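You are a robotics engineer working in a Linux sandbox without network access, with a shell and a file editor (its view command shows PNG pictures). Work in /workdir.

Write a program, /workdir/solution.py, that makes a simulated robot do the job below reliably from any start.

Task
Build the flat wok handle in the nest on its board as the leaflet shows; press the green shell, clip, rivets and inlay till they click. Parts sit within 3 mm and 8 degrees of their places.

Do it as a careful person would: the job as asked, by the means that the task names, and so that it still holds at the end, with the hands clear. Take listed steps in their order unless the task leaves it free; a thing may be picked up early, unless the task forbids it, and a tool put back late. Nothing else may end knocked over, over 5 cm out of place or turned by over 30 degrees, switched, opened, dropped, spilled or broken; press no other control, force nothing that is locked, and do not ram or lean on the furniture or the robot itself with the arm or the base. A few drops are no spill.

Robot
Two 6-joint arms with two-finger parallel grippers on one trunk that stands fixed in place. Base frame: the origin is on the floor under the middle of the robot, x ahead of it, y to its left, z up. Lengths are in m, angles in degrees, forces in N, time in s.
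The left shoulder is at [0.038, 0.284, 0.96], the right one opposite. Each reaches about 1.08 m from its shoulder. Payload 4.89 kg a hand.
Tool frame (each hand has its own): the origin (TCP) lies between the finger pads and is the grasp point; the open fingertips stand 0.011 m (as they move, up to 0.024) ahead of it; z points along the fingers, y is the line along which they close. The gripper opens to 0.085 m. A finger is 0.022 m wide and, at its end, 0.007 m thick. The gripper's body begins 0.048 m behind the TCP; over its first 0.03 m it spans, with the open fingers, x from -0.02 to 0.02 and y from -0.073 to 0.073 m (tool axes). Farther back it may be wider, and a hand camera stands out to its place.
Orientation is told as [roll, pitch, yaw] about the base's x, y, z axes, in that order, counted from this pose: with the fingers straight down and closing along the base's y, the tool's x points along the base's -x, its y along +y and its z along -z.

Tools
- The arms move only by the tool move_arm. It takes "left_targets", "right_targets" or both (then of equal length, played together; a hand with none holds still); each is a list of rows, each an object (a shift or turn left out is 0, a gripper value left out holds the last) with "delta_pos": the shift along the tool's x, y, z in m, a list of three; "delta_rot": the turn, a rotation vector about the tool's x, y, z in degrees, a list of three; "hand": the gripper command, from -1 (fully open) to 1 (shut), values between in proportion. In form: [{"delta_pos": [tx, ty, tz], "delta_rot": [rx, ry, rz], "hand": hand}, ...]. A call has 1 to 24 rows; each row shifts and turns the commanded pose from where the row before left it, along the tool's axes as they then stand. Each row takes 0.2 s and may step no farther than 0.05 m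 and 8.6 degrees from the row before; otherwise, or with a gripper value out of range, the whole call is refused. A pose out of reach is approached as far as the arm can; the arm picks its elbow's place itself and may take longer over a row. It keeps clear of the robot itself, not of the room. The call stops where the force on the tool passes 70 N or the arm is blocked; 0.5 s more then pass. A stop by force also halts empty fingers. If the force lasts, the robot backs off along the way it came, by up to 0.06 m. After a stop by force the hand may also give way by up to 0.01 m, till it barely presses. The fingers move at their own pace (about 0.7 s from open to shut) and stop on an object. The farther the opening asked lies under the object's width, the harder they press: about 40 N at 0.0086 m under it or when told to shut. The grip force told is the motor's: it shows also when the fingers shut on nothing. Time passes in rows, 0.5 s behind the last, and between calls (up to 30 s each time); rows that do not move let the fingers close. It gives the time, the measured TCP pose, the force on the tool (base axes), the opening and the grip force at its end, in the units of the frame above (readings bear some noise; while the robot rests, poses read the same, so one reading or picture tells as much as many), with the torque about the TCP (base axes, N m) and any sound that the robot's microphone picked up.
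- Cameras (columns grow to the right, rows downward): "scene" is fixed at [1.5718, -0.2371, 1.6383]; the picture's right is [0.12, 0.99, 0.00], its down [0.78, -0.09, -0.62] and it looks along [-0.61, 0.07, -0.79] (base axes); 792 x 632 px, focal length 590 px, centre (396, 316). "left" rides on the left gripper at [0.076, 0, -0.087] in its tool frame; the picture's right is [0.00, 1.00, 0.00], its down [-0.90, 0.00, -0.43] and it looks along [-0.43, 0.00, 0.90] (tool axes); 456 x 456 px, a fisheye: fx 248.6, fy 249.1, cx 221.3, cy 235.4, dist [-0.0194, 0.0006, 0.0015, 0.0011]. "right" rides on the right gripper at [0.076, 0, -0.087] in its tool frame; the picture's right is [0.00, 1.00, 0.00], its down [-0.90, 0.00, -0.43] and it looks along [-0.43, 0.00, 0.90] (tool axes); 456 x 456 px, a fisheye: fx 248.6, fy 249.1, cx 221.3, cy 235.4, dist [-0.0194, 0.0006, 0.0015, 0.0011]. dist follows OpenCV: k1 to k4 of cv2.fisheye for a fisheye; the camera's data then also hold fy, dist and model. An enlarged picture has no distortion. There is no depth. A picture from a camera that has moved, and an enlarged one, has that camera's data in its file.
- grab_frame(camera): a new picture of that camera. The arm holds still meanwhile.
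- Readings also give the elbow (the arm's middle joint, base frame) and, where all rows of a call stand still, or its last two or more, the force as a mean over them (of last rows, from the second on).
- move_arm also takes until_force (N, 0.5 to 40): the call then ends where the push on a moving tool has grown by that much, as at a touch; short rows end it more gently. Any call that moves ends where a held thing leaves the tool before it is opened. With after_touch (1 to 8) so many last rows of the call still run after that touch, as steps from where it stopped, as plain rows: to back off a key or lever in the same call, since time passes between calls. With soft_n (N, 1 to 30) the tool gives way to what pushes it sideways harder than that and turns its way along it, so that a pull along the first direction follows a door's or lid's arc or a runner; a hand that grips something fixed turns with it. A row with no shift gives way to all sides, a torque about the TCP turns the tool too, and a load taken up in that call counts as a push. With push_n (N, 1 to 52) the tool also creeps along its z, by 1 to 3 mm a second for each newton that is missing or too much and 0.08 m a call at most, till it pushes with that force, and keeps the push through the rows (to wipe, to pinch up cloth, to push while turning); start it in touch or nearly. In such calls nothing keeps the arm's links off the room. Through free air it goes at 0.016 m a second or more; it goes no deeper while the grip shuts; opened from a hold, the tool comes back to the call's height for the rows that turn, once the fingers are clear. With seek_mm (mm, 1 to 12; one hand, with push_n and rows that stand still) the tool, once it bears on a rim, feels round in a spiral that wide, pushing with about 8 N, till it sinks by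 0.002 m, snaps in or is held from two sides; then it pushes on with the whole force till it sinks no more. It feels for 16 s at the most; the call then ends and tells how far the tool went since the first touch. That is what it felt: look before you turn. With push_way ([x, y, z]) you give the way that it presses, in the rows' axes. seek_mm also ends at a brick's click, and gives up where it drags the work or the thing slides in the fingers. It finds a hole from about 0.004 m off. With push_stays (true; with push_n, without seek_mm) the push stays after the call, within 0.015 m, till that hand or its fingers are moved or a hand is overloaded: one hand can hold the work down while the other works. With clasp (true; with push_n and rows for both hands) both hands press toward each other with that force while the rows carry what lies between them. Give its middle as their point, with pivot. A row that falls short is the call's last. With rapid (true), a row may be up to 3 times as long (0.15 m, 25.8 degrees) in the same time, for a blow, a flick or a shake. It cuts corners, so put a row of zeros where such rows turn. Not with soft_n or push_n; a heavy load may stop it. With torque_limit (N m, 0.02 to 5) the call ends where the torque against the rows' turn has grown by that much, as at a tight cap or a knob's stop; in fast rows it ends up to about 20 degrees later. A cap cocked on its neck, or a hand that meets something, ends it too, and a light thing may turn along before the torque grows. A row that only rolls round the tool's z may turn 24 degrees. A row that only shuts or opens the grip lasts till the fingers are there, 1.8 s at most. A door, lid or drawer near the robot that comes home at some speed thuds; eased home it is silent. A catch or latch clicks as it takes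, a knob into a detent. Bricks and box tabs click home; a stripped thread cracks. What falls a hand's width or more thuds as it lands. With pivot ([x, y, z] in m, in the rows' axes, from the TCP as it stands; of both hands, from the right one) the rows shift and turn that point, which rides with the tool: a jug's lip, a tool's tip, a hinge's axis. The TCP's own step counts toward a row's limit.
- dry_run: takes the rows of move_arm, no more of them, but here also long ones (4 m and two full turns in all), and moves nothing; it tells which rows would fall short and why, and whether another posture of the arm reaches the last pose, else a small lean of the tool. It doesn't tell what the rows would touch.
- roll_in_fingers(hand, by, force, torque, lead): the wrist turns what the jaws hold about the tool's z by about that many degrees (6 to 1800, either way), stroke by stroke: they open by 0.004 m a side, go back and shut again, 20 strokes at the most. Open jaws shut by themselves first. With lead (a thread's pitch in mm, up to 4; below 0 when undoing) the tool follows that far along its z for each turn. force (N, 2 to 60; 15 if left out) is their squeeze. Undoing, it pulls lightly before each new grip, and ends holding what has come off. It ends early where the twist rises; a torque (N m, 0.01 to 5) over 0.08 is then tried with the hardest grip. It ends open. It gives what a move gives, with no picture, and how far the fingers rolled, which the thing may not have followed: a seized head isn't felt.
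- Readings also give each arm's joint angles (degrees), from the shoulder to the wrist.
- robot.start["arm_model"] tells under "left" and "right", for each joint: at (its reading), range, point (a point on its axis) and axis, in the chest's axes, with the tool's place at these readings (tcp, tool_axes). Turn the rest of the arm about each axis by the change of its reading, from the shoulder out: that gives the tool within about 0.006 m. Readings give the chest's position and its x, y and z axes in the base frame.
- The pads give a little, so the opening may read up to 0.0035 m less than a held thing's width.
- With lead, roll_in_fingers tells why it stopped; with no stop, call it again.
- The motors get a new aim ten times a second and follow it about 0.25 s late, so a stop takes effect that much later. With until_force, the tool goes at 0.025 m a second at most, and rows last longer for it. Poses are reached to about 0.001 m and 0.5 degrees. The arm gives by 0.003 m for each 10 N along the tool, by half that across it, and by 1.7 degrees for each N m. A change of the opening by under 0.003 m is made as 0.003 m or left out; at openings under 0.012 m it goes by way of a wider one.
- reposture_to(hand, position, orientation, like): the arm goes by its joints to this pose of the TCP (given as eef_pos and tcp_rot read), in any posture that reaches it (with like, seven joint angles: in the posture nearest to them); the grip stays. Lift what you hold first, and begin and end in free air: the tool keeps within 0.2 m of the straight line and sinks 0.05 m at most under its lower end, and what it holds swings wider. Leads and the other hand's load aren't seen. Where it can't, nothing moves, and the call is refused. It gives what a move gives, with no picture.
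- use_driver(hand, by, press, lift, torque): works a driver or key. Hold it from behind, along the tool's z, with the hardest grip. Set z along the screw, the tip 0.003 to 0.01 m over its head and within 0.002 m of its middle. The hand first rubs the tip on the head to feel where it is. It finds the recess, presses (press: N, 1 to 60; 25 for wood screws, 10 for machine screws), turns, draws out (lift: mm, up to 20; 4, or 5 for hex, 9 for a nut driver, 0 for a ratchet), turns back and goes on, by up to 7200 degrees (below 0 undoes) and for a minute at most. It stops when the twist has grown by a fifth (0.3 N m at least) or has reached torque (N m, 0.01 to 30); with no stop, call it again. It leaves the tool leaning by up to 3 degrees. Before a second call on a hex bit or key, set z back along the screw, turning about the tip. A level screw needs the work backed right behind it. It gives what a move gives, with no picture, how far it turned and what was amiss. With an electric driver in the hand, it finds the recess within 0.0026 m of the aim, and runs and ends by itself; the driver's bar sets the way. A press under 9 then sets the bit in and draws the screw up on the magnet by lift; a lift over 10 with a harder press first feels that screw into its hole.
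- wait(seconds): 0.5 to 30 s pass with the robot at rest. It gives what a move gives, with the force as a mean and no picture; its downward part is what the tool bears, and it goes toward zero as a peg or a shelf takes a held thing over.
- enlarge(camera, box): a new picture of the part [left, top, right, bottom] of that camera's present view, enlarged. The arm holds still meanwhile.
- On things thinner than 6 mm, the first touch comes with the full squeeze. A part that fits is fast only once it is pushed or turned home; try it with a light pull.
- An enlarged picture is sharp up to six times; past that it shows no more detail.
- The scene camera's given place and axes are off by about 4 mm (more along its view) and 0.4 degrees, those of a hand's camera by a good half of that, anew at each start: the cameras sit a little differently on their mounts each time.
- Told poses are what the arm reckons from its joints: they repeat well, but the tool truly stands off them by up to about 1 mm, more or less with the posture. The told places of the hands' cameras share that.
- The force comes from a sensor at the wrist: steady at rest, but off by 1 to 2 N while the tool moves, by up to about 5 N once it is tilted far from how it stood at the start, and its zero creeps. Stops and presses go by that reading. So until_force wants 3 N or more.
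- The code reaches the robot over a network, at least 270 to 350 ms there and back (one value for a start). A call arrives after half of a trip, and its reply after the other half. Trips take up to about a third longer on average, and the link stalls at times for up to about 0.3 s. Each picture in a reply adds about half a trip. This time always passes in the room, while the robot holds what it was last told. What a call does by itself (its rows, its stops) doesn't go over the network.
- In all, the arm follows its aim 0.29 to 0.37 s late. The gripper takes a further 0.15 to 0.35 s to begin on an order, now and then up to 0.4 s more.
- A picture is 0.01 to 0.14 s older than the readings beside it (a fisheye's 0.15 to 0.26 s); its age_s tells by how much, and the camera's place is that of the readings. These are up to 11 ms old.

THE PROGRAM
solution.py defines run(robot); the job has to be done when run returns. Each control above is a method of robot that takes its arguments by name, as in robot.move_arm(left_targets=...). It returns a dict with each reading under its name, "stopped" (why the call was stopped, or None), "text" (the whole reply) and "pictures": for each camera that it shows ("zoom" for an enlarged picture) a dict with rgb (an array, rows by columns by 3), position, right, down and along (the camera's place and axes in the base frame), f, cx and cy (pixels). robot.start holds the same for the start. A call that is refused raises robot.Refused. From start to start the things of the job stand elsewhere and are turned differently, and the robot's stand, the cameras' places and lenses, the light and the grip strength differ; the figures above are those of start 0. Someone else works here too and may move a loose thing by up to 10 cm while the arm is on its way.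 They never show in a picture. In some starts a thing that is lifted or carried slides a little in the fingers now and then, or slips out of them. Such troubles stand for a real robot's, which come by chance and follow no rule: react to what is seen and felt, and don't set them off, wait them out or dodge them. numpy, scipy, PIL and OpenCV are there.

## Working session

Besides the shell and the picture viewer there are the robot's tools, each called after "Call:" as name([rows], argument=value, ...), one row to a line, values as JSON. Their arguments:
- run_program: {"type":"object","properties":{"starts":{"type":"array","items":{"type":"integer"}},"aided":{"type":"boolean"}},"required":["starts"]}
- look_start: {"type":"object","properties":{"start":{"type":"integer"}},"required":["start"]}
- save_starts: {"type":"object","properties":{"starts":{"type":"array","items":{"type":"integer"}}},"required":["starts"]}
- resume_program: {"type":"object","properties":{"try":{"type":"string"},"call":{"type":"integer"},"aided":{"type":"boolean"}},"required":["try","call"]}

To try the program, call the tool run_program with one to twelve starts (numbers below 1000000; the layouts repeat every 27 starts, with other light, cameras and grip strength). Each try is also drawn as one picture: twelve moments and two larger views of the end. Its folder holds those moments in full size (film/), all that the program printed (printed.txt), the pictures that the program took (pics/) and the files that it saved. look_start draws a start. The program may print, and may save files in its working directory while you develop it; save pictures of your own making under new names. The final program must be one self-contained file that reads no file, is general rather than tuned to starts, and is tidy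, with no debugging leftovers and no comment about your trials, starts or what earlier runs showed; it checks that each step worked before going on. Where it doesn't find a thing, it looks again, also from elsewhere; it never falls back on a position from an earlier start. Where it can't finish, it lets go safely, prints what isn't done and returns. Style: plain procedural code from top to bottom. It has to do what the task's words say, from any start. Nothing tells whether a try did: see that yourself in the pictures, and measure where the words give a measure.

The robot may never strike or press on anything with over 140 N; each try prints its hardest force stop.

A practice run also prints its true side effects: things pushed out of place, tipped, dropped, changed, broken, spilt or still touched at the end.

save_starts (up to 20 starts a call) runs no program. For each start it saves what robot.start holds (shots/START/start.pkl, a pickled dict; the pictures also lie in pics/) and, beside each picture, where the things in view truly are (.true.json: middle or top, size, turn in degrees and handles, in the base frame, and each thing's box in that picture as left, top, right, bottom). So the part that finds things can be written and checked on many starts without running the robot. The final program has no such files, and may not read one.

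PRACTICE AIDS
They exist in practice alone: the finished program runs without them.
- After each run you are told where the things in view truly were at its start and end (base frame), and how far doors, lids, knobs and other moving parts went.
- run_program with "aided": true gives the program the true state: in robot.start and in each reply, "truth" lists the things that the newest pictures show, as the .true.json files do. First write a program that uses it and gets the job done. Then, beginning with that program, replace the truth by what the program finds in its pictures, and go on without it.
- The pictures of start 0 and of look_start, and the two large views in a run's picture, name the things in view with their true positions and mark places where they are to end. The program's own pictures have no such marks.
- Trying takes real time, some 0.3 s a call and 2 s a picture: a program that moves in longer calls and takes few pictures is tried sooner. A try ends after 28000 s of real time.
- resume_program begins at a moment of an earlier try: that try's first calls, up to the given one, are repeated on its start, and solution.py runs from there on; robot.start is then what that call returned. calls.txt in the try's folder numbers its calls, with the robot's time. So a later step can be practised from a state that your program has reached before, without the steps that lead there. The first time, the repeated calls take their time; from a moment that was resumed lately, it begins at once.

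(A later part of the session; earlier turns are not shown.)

Call:
run_program(starts=[27])

```text
start 27: the program ran to its end; ended at 750 s after 359 calls; force stops 0; side effects: none; picture: runs/012_start27/film.png
truly, at the start (base frame, m): bracket tang middle [0.715, 0.059, 0.772], turned 22.0 degrees; white heat block middle [0.647, 0.123, 0.765], turned -137.0 degrees; balance block middle [0.59, 0.088, 0.766], turned -129.0 degrees; brass hole liner middle [0.849, -0.116, 0.769], turned 98.0 degrees; green upper shell middle [0.912, -0.106, 0.767], turned -45.0 degrees; steel neck clip middle [0.64, -0.075, 0.762], turned -102.0 degrees; black push rivet middle [0.733, -0.132, 0.765], turned 77.0 degrees; black push rivet middle [0.908, -0.158, 0.765], turned 0.0 degrees; red grip inlay middle [0.608, 0.014, 0.771], turned -45.0 degrees; wok handle middle [0.708, 0.412, 0.759], turned -39.0 degrees; speckled wok middle [0.911, 0.273, 0.794], turned -29.0 degrees; screwdriver middle [0.894, 0.297, 0.773], turned 51.0 degrees; handle parts board middle [0.781, -0.06, 0.759], turned -45.0 degrees; ring-handled wok middle [0.671, 0.623, 0.825], turned -23.0 degrees; speckled riveted wok middle [0.686, 0.613, 0.806], turned -21.0 degrees; black lower shell middle [0.838, -0.18, 0.766], turned -45.0 degrees
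truly, at the end (base frame, m): bracket tang middle [0.798, -0.136, 0.777], turned -44.0 degrees; white heat block middle [0.807, -0.145, 0.773], turned 136.0 degrees; balance block middle [0.849, -0.185, 0.773], turned 135.0 degrees; brass hole liner middle [0.89, -0.227, 0.777], turned -5.0 degrees; green upper shell middle [0.843, -0.18, 0.779], turned -45.0 degrees; steel neck clip middle [0.641, -0.076, 0.762], turned -104.0 degrees; black push rivet middle [0.732, -0.131, 0.765], turned 159.0 degrees; black push rivet middle [0.911, -0.153, 0.765], turned 82.0 degrees; red grip inlay middle [0.61, 0.014, 0.771], turned -45.0 degrees; wok handle middle [0.708, 0.412, 0.759], turned -39.0 degrees; ring-handled wok middle [0.671, 0.623, 0.825], turned -23.0 degrees; speckled riveted wok middle [0.686, 0.613, 0.806], turned -21.0 degrees
truly, parts that move: tie rod end cap slides from 0 (shut) to 80 (open) mm: -0 at the start, -0 to -0 on the way, -0 at the end
 v94]     push {'push_n': 38} (841.2 -179.4 808.2) F (-10.2 1.2 38.2)
[ 658 2486 105 v94] press green False
[ 664 2506 107 v96]   handle 0.28 (0.1 0.6) -0.01
[ 664 2507 107 v96] confirm green True 0.58 misfit (1.9 2.1 1.8)(-0.5 1.7 2.1)
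[ 671 2523 107 v96]     > {'until_force': 4} stopped in row 10 (right hand): the force on the tool changed by as much as was asked; the commanded pose now lies on the row's line, as far along as the tool got [] F (1.4 0.3 1.2)
[ 671 2523 107 v96]   creep left 3.5 F (1.4 0.3 1.2) gap 0.0
[ 674 2545 107 v96]     push {'push_n': 14} (841.7 -179.4 808.9) F (-2.9 0.3 13.3)
[ 677 2570 107 v96]     push {'push_n': 25} (841.9 -179.3 808.7) F (-6.6 -0.3 24.3)
[ 680 2596 107 v96]     push {'push_n': 38} (842.0 -179.5 808.6) F (-10.4 0.8 37.0)
[ 682 2605 107 v96] press green False
[ 687 2624 109 v98]   handle 0.30 (0.4 0.4) 0.06
[ 687 2625 109 v98] confirm green True 0.57 misfit (1.9 2.0 1.8)(-0.5 1.7 2.0)
[ 687 2625 110 v98] plan green 1 (0.3, 0) right cost 0.5 w 36+7.0/7.0 lean 2>0 grip (-1.5 0.0 26.0)
[ 700 2658 110 v99]   creep left 0.0 F (0.8 0.7 0.0) gap 50.0
[ 703 2672 110 v99]   picked gap 36.0 seen 0.65 off (-0.0 -1.0 0.0)
[ 706 2694 111 v100]   load (6.3 6.4) moved (0.9 0.0 0.1) (-0.0 0.1 -0.3) 
[ 706 2694 111 v100]   handle 0.03 (-0.0 0.0) 0.00
[ 708 2713 111 v101]   load (6.6 6.7) moved (0.9 0.0 0.1) (-0.0 0.1 -0.3) 
[ 714 2749 111 v101]     > {'until_force': 7} stopped in row 13 (right hand): the force on the tool changed by as much as was asked; the commanded pose now lies on the row's line, as far along as the tool got [] F (1.9 0.8 -1.5)
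[ 714 2749 111 v101]   creep left 3.8 F (1.9 0.8 -1.5) gap 36.0
[ 725 2787 114 v103]   handle 0.25 (-1.1 -0.6) 0.70
[ 725 2787 114 v103] confirm green True 0.57 misfit (2.0 2.3 1.9)(1.2 1.7 2.3)
[ 734 2811 115 v103]     > {'until_force': 4} stopped in row 10 (right hand): the force on the tool changed by as much as was asked; the commanded pose now lies on the row's line, as far along as the tool got [] F (1.0 0.3 1.4)
[ 734 2811 115 v103]   creep left 3.4 F (1.0 0.3 1.4) gap 0.0
[ 737 2834 115 v103]     push {'push_n': 14} (842.6 -180.1 809.0) F (-3.3 -0.3 15.4)
[ 740 2858 115 v103]     push {'push_n': 25} (842.8 -180.2 808.7) F (-6.2 -0.6 24.7)
[ 743 2882 115 v103]     push {'push_n': 38} (843.0 -180.1 808.5) F (-8.4 -1.8 37.0)
[ 744 2890 115 v103] press green False
the green could not be fitted. Not done: green, clip, rivet 1, rivet 2, inlay.
[ 750 2907 115 v103] end done 4 rss 361
```

```bash
cd /workdir && cut -c1-220 runs/012_start27/printed.txt | sed 's/stopped in row \([0-9]*\) (\(left\|right\) hand): the force on the tool changed.*got/STOP\1/' | head -120
```

```text
[  33   94  10 v6] mount left (-0.0 -0.6 -1.2)(-0.0 -0.0 0.0) shell (837.2 -179.1 759.1) score 0.53
[  57  153  13 v10] mount right (0.7 -0.6 0.7)(0.1 -0.0 -0.1) shell (837.6 -180.0 759.8) score 0.51
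[  69  235  45 v22] survey {'lower': '(125.0 -45.0 0.0)', 'inlay': '(-175.6 -69.7 11.4)', 'green': '(124.7 60.0 -0.0)', 'liner': '(86.9 8.1 9.6)', 'rivet 1': '(16.5 -85.4 6.4)', 'rivet 2': '(158.6 20.0 6.4)', 'white': '(
[ 109  307  47 v24] confirm tang True 0.73 (-130.6 36.8 13.5) tilt 0
[ 109  307  47 v24] plan tang 1 (0.3, 0) right cost 0.1 w 2+7.0/7.0 lean 0>0 grip (-1.5 -35.5 30.2)
[ 121  330  47 v25]   creep left 0.0 F (0.9 0.6 0.1) gap 16.4
[ 124  341  47 v25]   picked gap 2.0 seen 0.86 off (-0.3 -0.2 -0.0)
[ 127  352  48 v26]   load (7.3 7.7) moved (-0.4 -0.1 -0.2) (0.1 0.1 0.1) 
[ 127  352  48 v26]   handle 0.64 (0.4 0.1) 0.11
[ 129  360  49 v27]   load (7.7 8.1) moved (-0.4 -0.1 -0.2) (0.1 -0.4 0.2) 
[ 129  361  49 v27]   handle 0.63 (0.0 -0.2) 0.08
[ 132  368  49 v28]   load (7.5 7.9) moved (-0.3 -0.1 -0.2) (0.1 -0.0 0.2) 
[ 132  368  49 v28]   handle 0.57 (-0.0 0.2) 0.00
[ 136  381  49 v28]   creep left 0.0 F (0.8 0.2 1.0) gap 2.0
[ 145  406  51 v30]   handle 0.54 (0.0 0.4) -0.12
[ 145  406  51 v30] confirm tang True 0.71 misfit (0.5 -0.2 0.4)(-0.3 -0.5 -0.2)
[ 145  406  51 v30] DONE tang
[ 153  425  53 v32] confirm white True 0.89 (-223.9 33.4 5.9) tilt 0
[ 153  425  53 v32] plan white 2 (0.3, 0) right cost 1.1 w 23+7.0/7.0 lean 0>0 grip (-0.0 0.0 23.0)
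[ 165  450  54 v33]   creep left 0.0 F (0.7 0.7 0.2) gap 36.7
[ 168  461  54 v33]   picked gap 22.9 seen 0.95 off (0.2 -0.3 -0.0)
[ 171  478  55 v34]   load (8.2 8.3) moved (-0.1 0.1 -0.1) (0.0 -0.6 -0.0) 
[ 171  478  55 v34]   handle 0.58 (0.7 -0.5) -0.13
[ 174  490  55 v35]   load (8.2 8.3) moved (-0.0 0.0 -0.1) (0.0 -0.6 -0.0) 
[ 174  490  55 v35]   handle 0.56 (-0.2 -0.1) -0.17
[ 179  507  55 v35]   creep left 0.0 F (0.3 0.6 2.2) gap 22.9
[ 187  533  57 v37]   handle 0.54 (-0.3 0.2) 0.28
[ 187  534  58 v37] confirm white True 0.74 misfit (0.5 0.0 0.4)(0.5 -0.2 0.0)
[ 187  534  58 v37] DONE white
[ 195  554  59 v39] confirm balance True 0.56 (-239.3 -31.3 6.9) tilt 0
[ 195  555  60 v39] plan balance 2 (0.3, 0) right cost 1.9 w 27+7.0/7.0 lean 0>0 grip (-1.5 0.0 23.7)
[ 208  582  60 v40]   creep left 0.0 F (0.1 0.2 0.5) gap 41.6
[ 211  596  60 v40]   picked gap 26.8 seen 0.56 off (-0.8 0.4 -0.0)
[ 215  614  61 v41]   load (6.7 6.7) moved (0.3 0.0 -0.0) (-0.0 1.6 0.1) 
[ 215  614  61 v41]   handle 0.65 (0.1 0.1) -0.09
[ 217  625  62 v42]   load (7.3 7.5) moved (0.8 0.0 0.1) (-0.0 -0.7 0.0) 
[ 217  626  62 v42]   handle 0.60 (0.0 -0.1) -0.08
[ 220  635  62 v43]   load (7.0 7.2) moved (0.8 0.0 0.1) (-0.0 -0.8 0.1) 
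[ 220  635  63 v43]   handle 0.63 (-0.1 0.2) -0.02
[ 224  646  63 v43]   creep left 0.0 F (0.6 -0.3 3.4) gap 26.8
[ 232  672  64 v45]   handle 0.55 (-0.2 -0.0) 0.26
[ 232  673  65 v45] confirm balance True 0.70 misfit (0.8 -1.5 1.3)(0.2 0.8 -1.5)
[ 232  673  65 v45] DONE balance
[ 241  694  66 v47] confirm liner True 0.75 (87.0 7.8 9.8) tilt 0
[ 241  694  67 v47] plan liner 24 (0.3, 0) right cost 0.7 w 15+7.0/7.0 lean 0>0 grip (0.0 -0.0 22.3)
[ 254  720  67 v48]   creep left 0.0 F (0.6 -0.1 0.4) gap 28.8
[ 257  730  67 v48]   picked gap 14.8 seen 0.74 off (-0.0 -0.2 0.0)
[ 261  746  68 v49]   load (5.2 5.2) moved (-0.5 0.0 -0.1) (-0.0 0.1 0.0) 
[ 261  746  68 v49]   handle 0.57 (0.2 0.1) -0.18
[ 264  755  69 v50]   load (5.9 6.5) moved (-0.5 0.0 -0.1) (-0.0 -0.0 0.0) 
[ 264  755  69 v50]   handle 0.54 (0.1 0.3) -0.09
[ 268  765  69 v50]   creep left 0.0 F (-0.1 0.8 1.8) gap 14.8
[ 277  791  70 v52]   handle 0.61 (-0.4 -0.0) -0.17
[ 277  792  71 v52] confirm liner True 0.64 misfit (0.5 0.2 2.6)(0.4 0.3 0.2)
[ 277  792  71 v52] DONE liner
[ 284  809  72 v54] confirm green True 0.50 (124.9 59.6 7.7) tilt 0
[ 284  810  73 v54] plan green 1 (0.3, 0) right cost 1.3 w 36+7.0/7.0 lean 15>15 grip (1.9 0.0 27.8)
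[ 298  839  73 v55]   creep left 0.0 F (0.5 1.6 0.4) gap 50.0
[ 301  851  73 v55]   picked gap 36.0 seen 0.68 off (0.9 -0.6 0.0)
[ 303  861  74 v56]   load (5.5 5.5) moved (0.4 -0.0 -0.0) (-0.1 -0.5 -0.1) 
[ 303  861  74 v56]   handle 0.47 (-0.6 -1.4) 0.37
[ 306  871  74 v57]   load (5.9 5.9) moved (0.2 -0.0 0.0) (-0.0 -0.4 -0.0) 
[ 310  890  74 v57]   creep left 0.0 F (0.1 1.0 4.2) gap 36.0
[ 319  917  76 v59]   handle 0.25 (-0.1 -1.2) 0.76
[ 319  917  76 v59] confirm green True 0.57 misfit (1.9 1.0 1.1)(0.6 1.8 1.0)
[ 328  938  76 v59]     > {'until_force': 4} STOP10 [] F (0.7 0.
[ 328  938  76 v59]   creep left 3.1 F (0.7 0.7 1.4) gap 0.0
[ 332  956  76 v59]     push {'push_n': 14} (838.0 -179.7 807.3) F (-1.9 1.2 14.9)
[ 335  975  76 v59]     > {'push_n': 25} None ['heard: snap'] F (-1.5 0.7 23.9)
[ 338  995  76 v59]     push {'push_n': 38} (838.5 -179.5 805.9) F (-5.2 -0.4 36.4)
[ 339 1002  76 v59] press green False
[ 346 1021  78 v61]   handle 0.24 (1.1 1.3) 0.11
[ 346 1022  79 v61] confirm green True 0.57 misfit (1.7 -0.2 0.9)(0.2 1.6 -0.2)
[ 354 1043  79 v61]     > {'until_force': 4} STOP10 [] F (0.7 0.
[ 354 1043  79 v61]   creep left 3.1 F (0.7 0.5 0.9) gap 0.0
[ 357 1061  79 v61]     push {'push_n': 14} (838.9 -180.2 806.3) F (-3.5 -0.6 14.8)
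[ 360 1079  79 v61]     push {'push_n': 25} (839.1 -180.2 806.2) F (-6.0 -1.6 24.1)
[ 363 1098  79 v61]     push {'push_n': 38} (839.3 -180.4 805.9) F (-6.5 -2.7 36.7)
[ 364 1105  79 v61] press green False
[ 370 1122  81 v63]   handle 0.24 (0.7 0.3) -0.05
[ 370 1123  81 v63] confirm green True 0.57 misfit (1.6 -0.3 0.8)(-0.0 1.6 -0.3)
[ 370 1123  81 v63] plan green 1 (0.3, 0) right cost 0.6 w 36+7.0/7.0 lean 0>0 grip (1.5 0.0 26.0)
[ 383 1148  82 v64]   creep left 0.0 F (0.8 -0.1 0.3) gap 50.4
[ 386 1164  82 v64]   picked gap 36.0 seen 0.69 off (0.1 -0.5 0.0)
[ 388 1179  82 v65]   load (6.5 6.7) moved (0.6 0.0 -0.1) (-0.0 0.0 -0.1) 
[ 388 1179  83 v65]   handle 0.03 (-0.0 0.0) 0.00
[ 390 1198  83 v66]   load (6.7 6.9) moved (0.7 0.0 -0.1) (-0.0 -0.1 -0.1) 
[ 395 1219  83 v66]     > {'until_force': 7} STOP12 [] F (0.8 0.
[ 395 1219  83 v66]   creep left 5.9 F (0.8 0.9 -1.9) gap 36.0
[ 398 1239  84 v67]   load (6.8 7.0) moved (0.5 -0.0 -0.1) (-0.0 0.0 -0.1) 
[ 403 1263  84 v67]     > {'until_force': 7} STOP12 [] F (0.8 0.
[ 403 1263  84 v67]   creep left 5.9 F (0.8 0.5 -2.2) gap 36.0
[ 406 1282  84 v68]   load (7.0 6.8) moved (0.6 -0.0 -0.1) (-0.0 -0.4 -0.1) 
[ 412 1312  84 v68]     > {'until_force': 7} STOP12 [] F (0.4 0.
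[ 412 1312  84 v68]   creep left 5.7 F (0.4 0.5 -1.8) gap 36.0
[ 414 1331  85 v69]   load (6.9 7.1) moved (0.5 0.0 -0.1) (-0.0 -0.4 -0.0) 
[ 420 1362  85 v69]     > {'until_force': 7} STOP13 [] F (1.1 0.
[ 420 1362  85 v69]   creep left 5.8 F (1.1 0.0 -1.1) gap 36.0
[ 423 1381  85 v70]   load (6.8 6.9) moved (0.5 -0.0 -0.1) (-0.0 -0.3 -0.0) 
[ 427 1399  85 v70]     > {'until_force': 7} STOP12 [] F (0.7 0.
[ 427 1399  85 v70]   creep left 5.7 F (0.7 0.4 -1.7) gap 36.0
green: it does not go into its place
[ 434 1438  85 v70]   creep left 0.0 F (0.7 -0.1 -1.9) gap 36.0
[ 444 1472  87 v72]   handle 0.21 (-0.4 -0.7) 0.45
[ 444 1473  88 v72] confirm green True 0.57 misfit (2.3 -0.6 1.3)(0.4 2.2 -0.6)
[ 444 1473  88 v72] plan green 1 (0.3, 0) right cost 2.2 w 36+7.0/7.0 lean 0>0 grip (1.5 0.0 26.0)
[ 456 1498  89 v73]   creep left 0.0 F (0.4 0.5 0.2) gap 50.4
[ 458 1512  89 v73]   picked gap 36.0 seen 0.68 off (-0.3 -0.5 0.0)
[ 460 1526  89 v74]   load (6.6 6.7) moved (0.5 0.0 -0.1) (-0.0 0.1 0.2) 
[ 460 1526  89 v74]   handle 0.01 (-0.0 0.0) 0.00
[ 464 1548  90 v75]   load (6.8 6.8) moved (0.6 -0.0 -0.0) (-0.0 0.2 0.2) 
[ 470 1579  90 v75]     > {'until_force': 7} STOP13 [] F (0.4 0.
[ 470 1579  90 v75]   creep left 6.2 F (0.4 0.8 -1.0) gap 36.0
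[ 473 1600  90 v76]   load (6.9 6.9) moved (0.5 0.0 -0.1) (-0.0 0.0 0.1) 
[ 477 1622  90 v76]     > {'until_force': 7} STOP12 [] F (0.5 0.
[ 477 1622  90 v76]   creep left 6.1 F (0.5 0.5 -1.7) gap 36.0
[ 480 1641  91 v77]   load (6.8 6.9) moved (0.5 0.0 -0.1) (-0.0 0.0 0.1) 
[ 484 1664  91 v77]     > {'until_force': 7} STOP12 [] F (0.6 0.
[ 484 1664  91 v77]   creep left 6.5 F (0.6 0.2 -0.8) gap 36.0
[ 487 1687  91 v78]   load (6.9 7.0) moved (0.5 -0.0 -0.0) (-0.0 0.0 0.2) 
```

View /workdir/runs/012_start27/film.png

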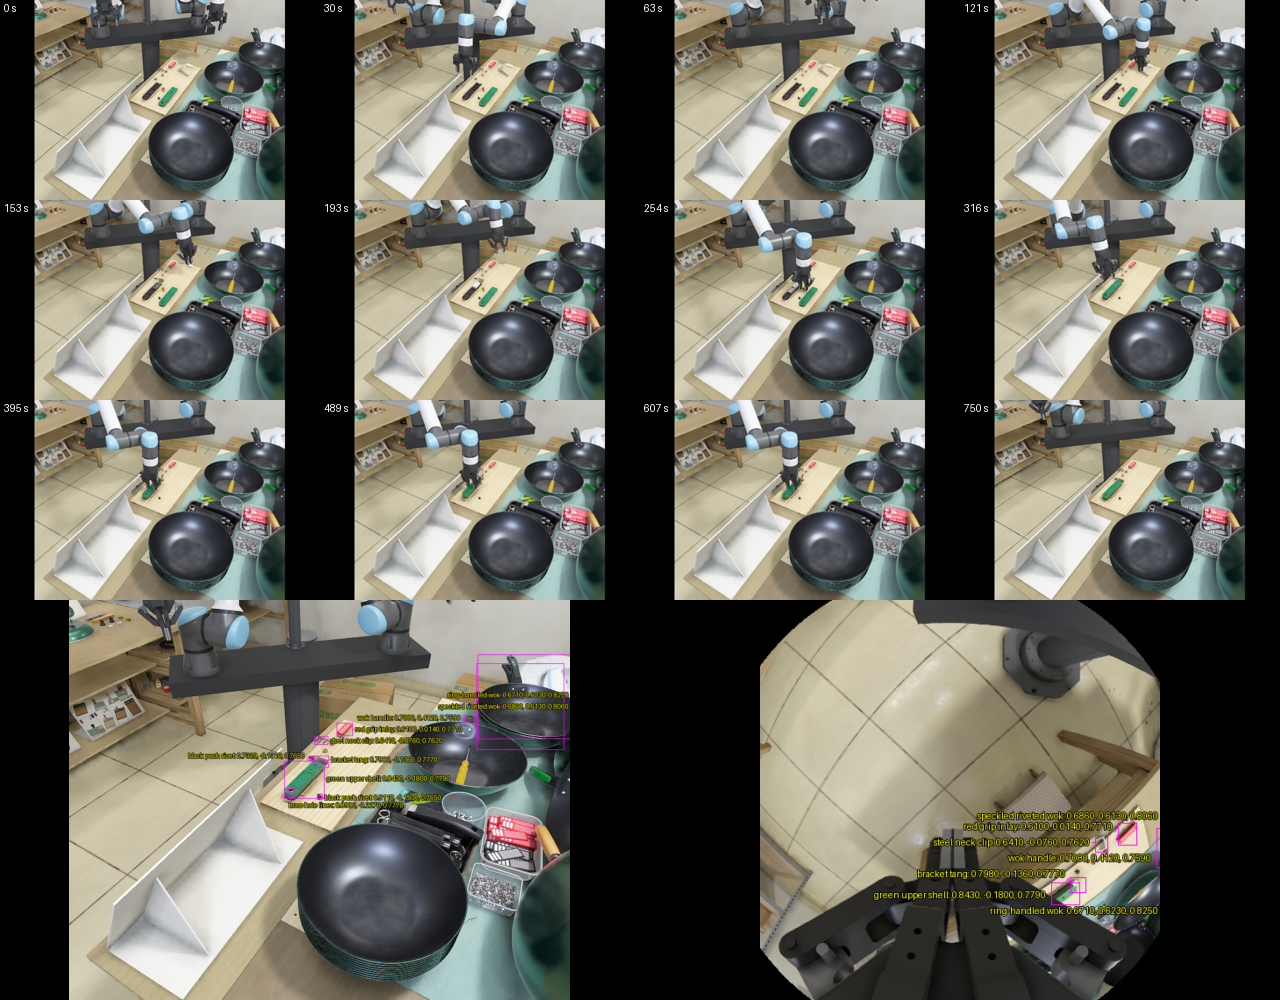

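```bash
cd /workdir && python w/show.py 012_start27 25-30,33-37,40-45,48-52,55-61 310 && ls runs/012_start27 && head -30 runs/012_start27/calls.txt | cut -c1-200
```

```text
calls.txt
dbg.pkl
film
film.png
pics
printed.txt
solution.py
1 2.5 s move_arm
2 5.2 s move_arm
3 5.6 s enlarge
4 8.6 s enlarge
5 13.4 s move_arm
6 18.2 s move_arm
7 18.5 s enlarge
8 23.0 s move_arm
9 23.4 s enlarge
10 30.1 s move_arm
11 30.5 s enlarge
12 33.2 s move_arm
13 33.5 s enlarge
14 39.1 s move_arm
15 43.2 s move_arm
16 43.6 s enlarge
17 47.4 s move_arm
18 47.8 s enlarge
19 54.0 s move_arm
20 54.4 s enlarge
21 57.3 s move_arm
22 57.7 s enlarge
23 62.7 s move_arm
24 63.1 s enlarge
25 63.7 s enlarge
26 64.3 s enlarge
27 65.0 s enlarge
28 65.6 s enlarge
29 66.3 s enlarge
30 69.2 s move_arm
```

View /workdir/w/a.png

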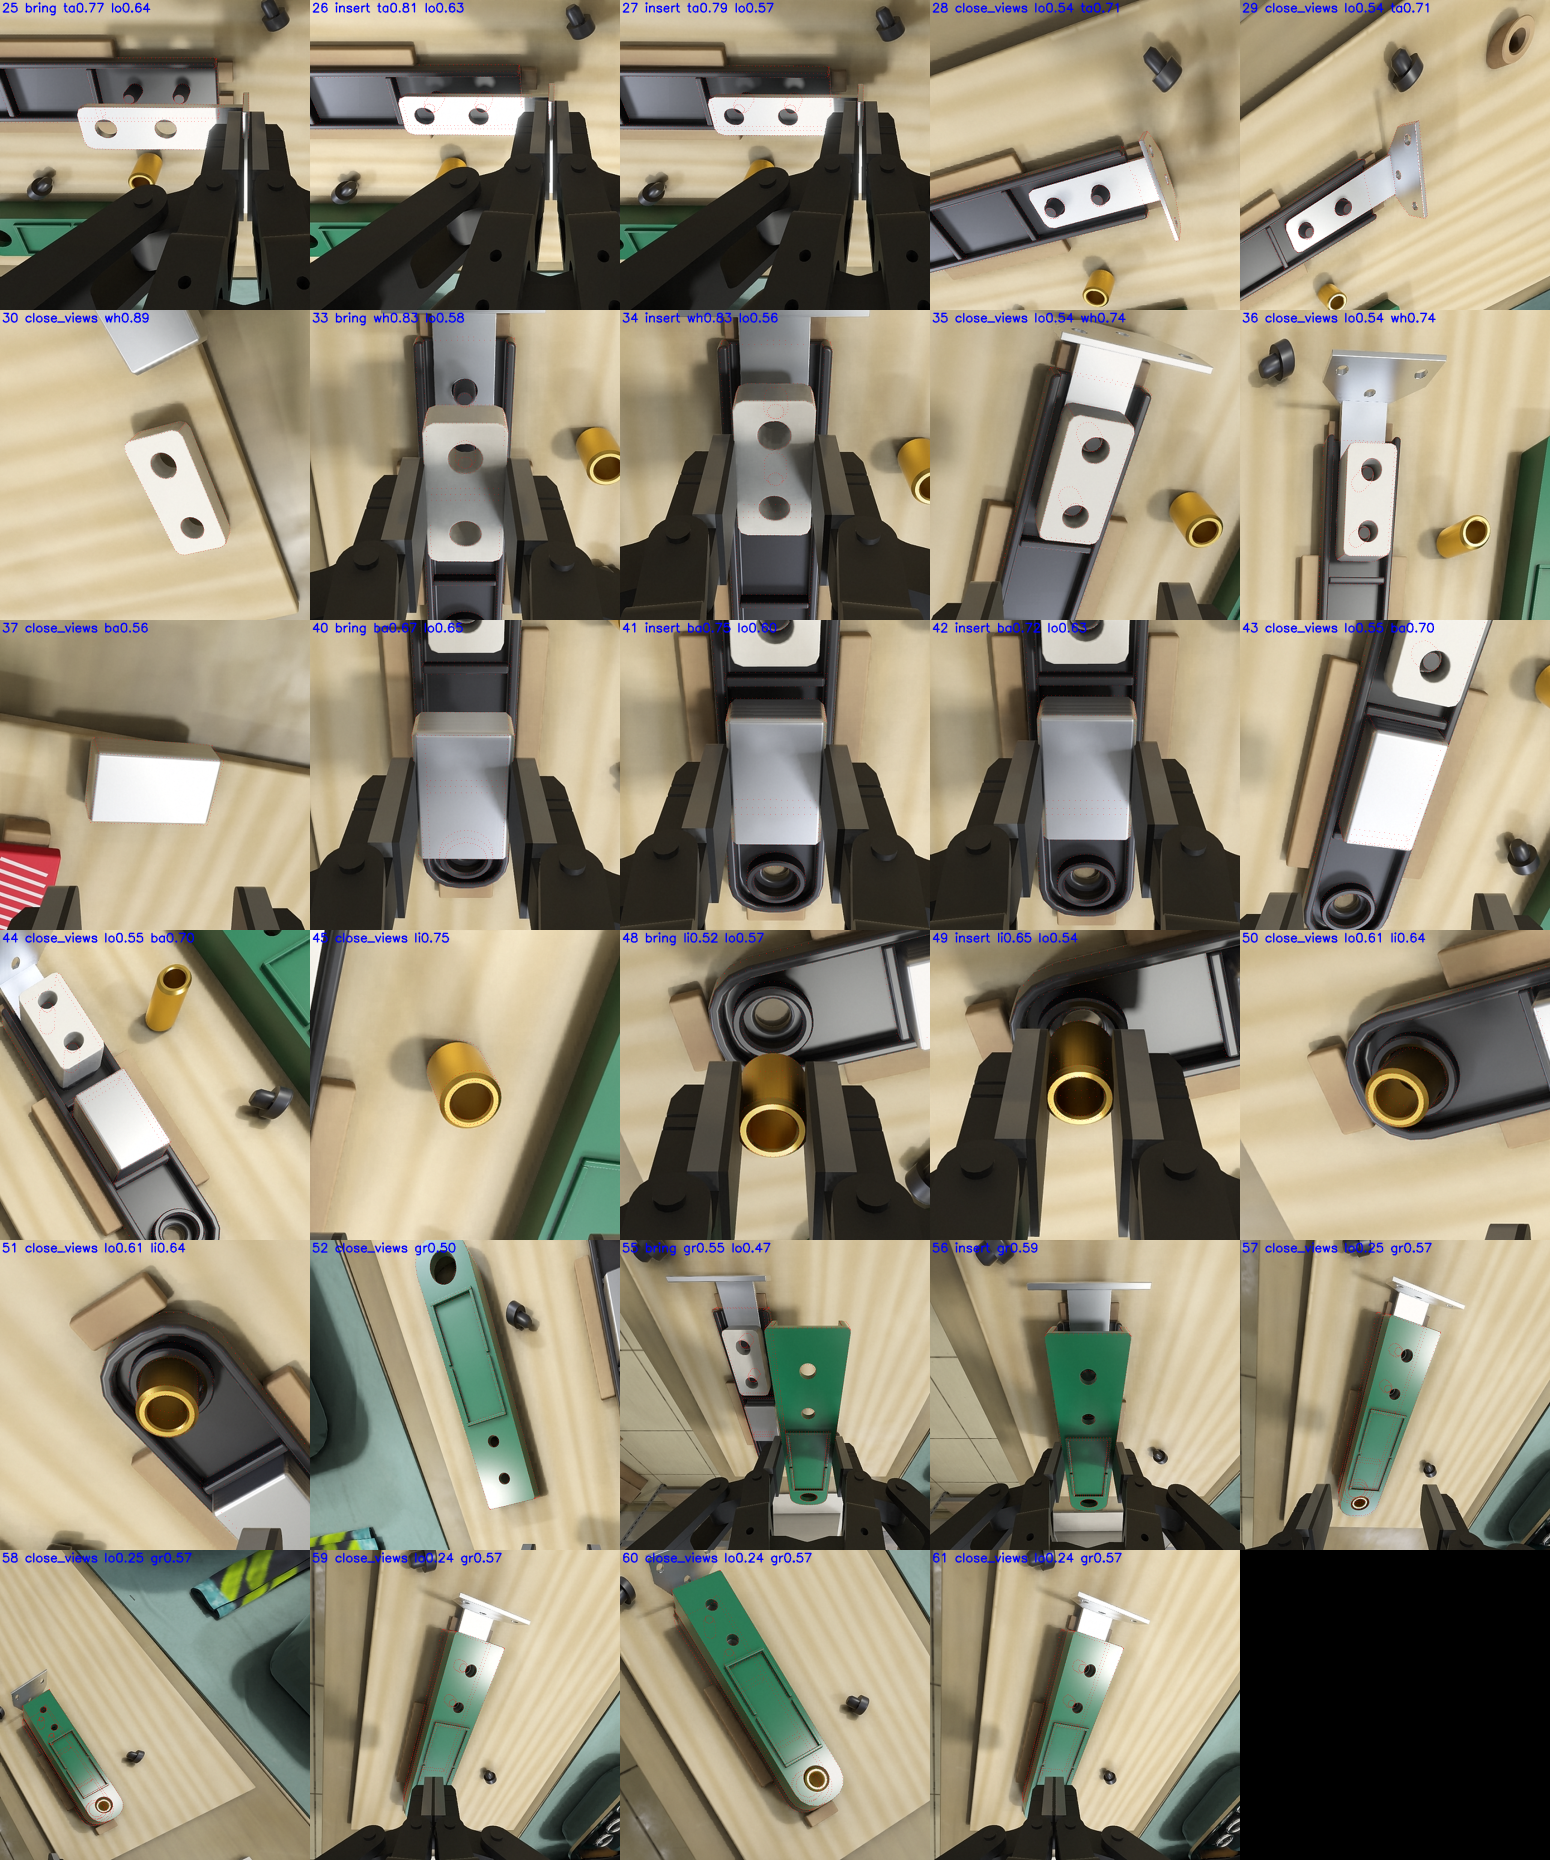

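```bash
cd /workdir && python w/show.py 012_start27 55,57 800 && free -m
```

```text
               total        used        free      shared  buff/cache   available
Mem:            3984         395        3495          13         314        3589
Swap:              0           0           0
```

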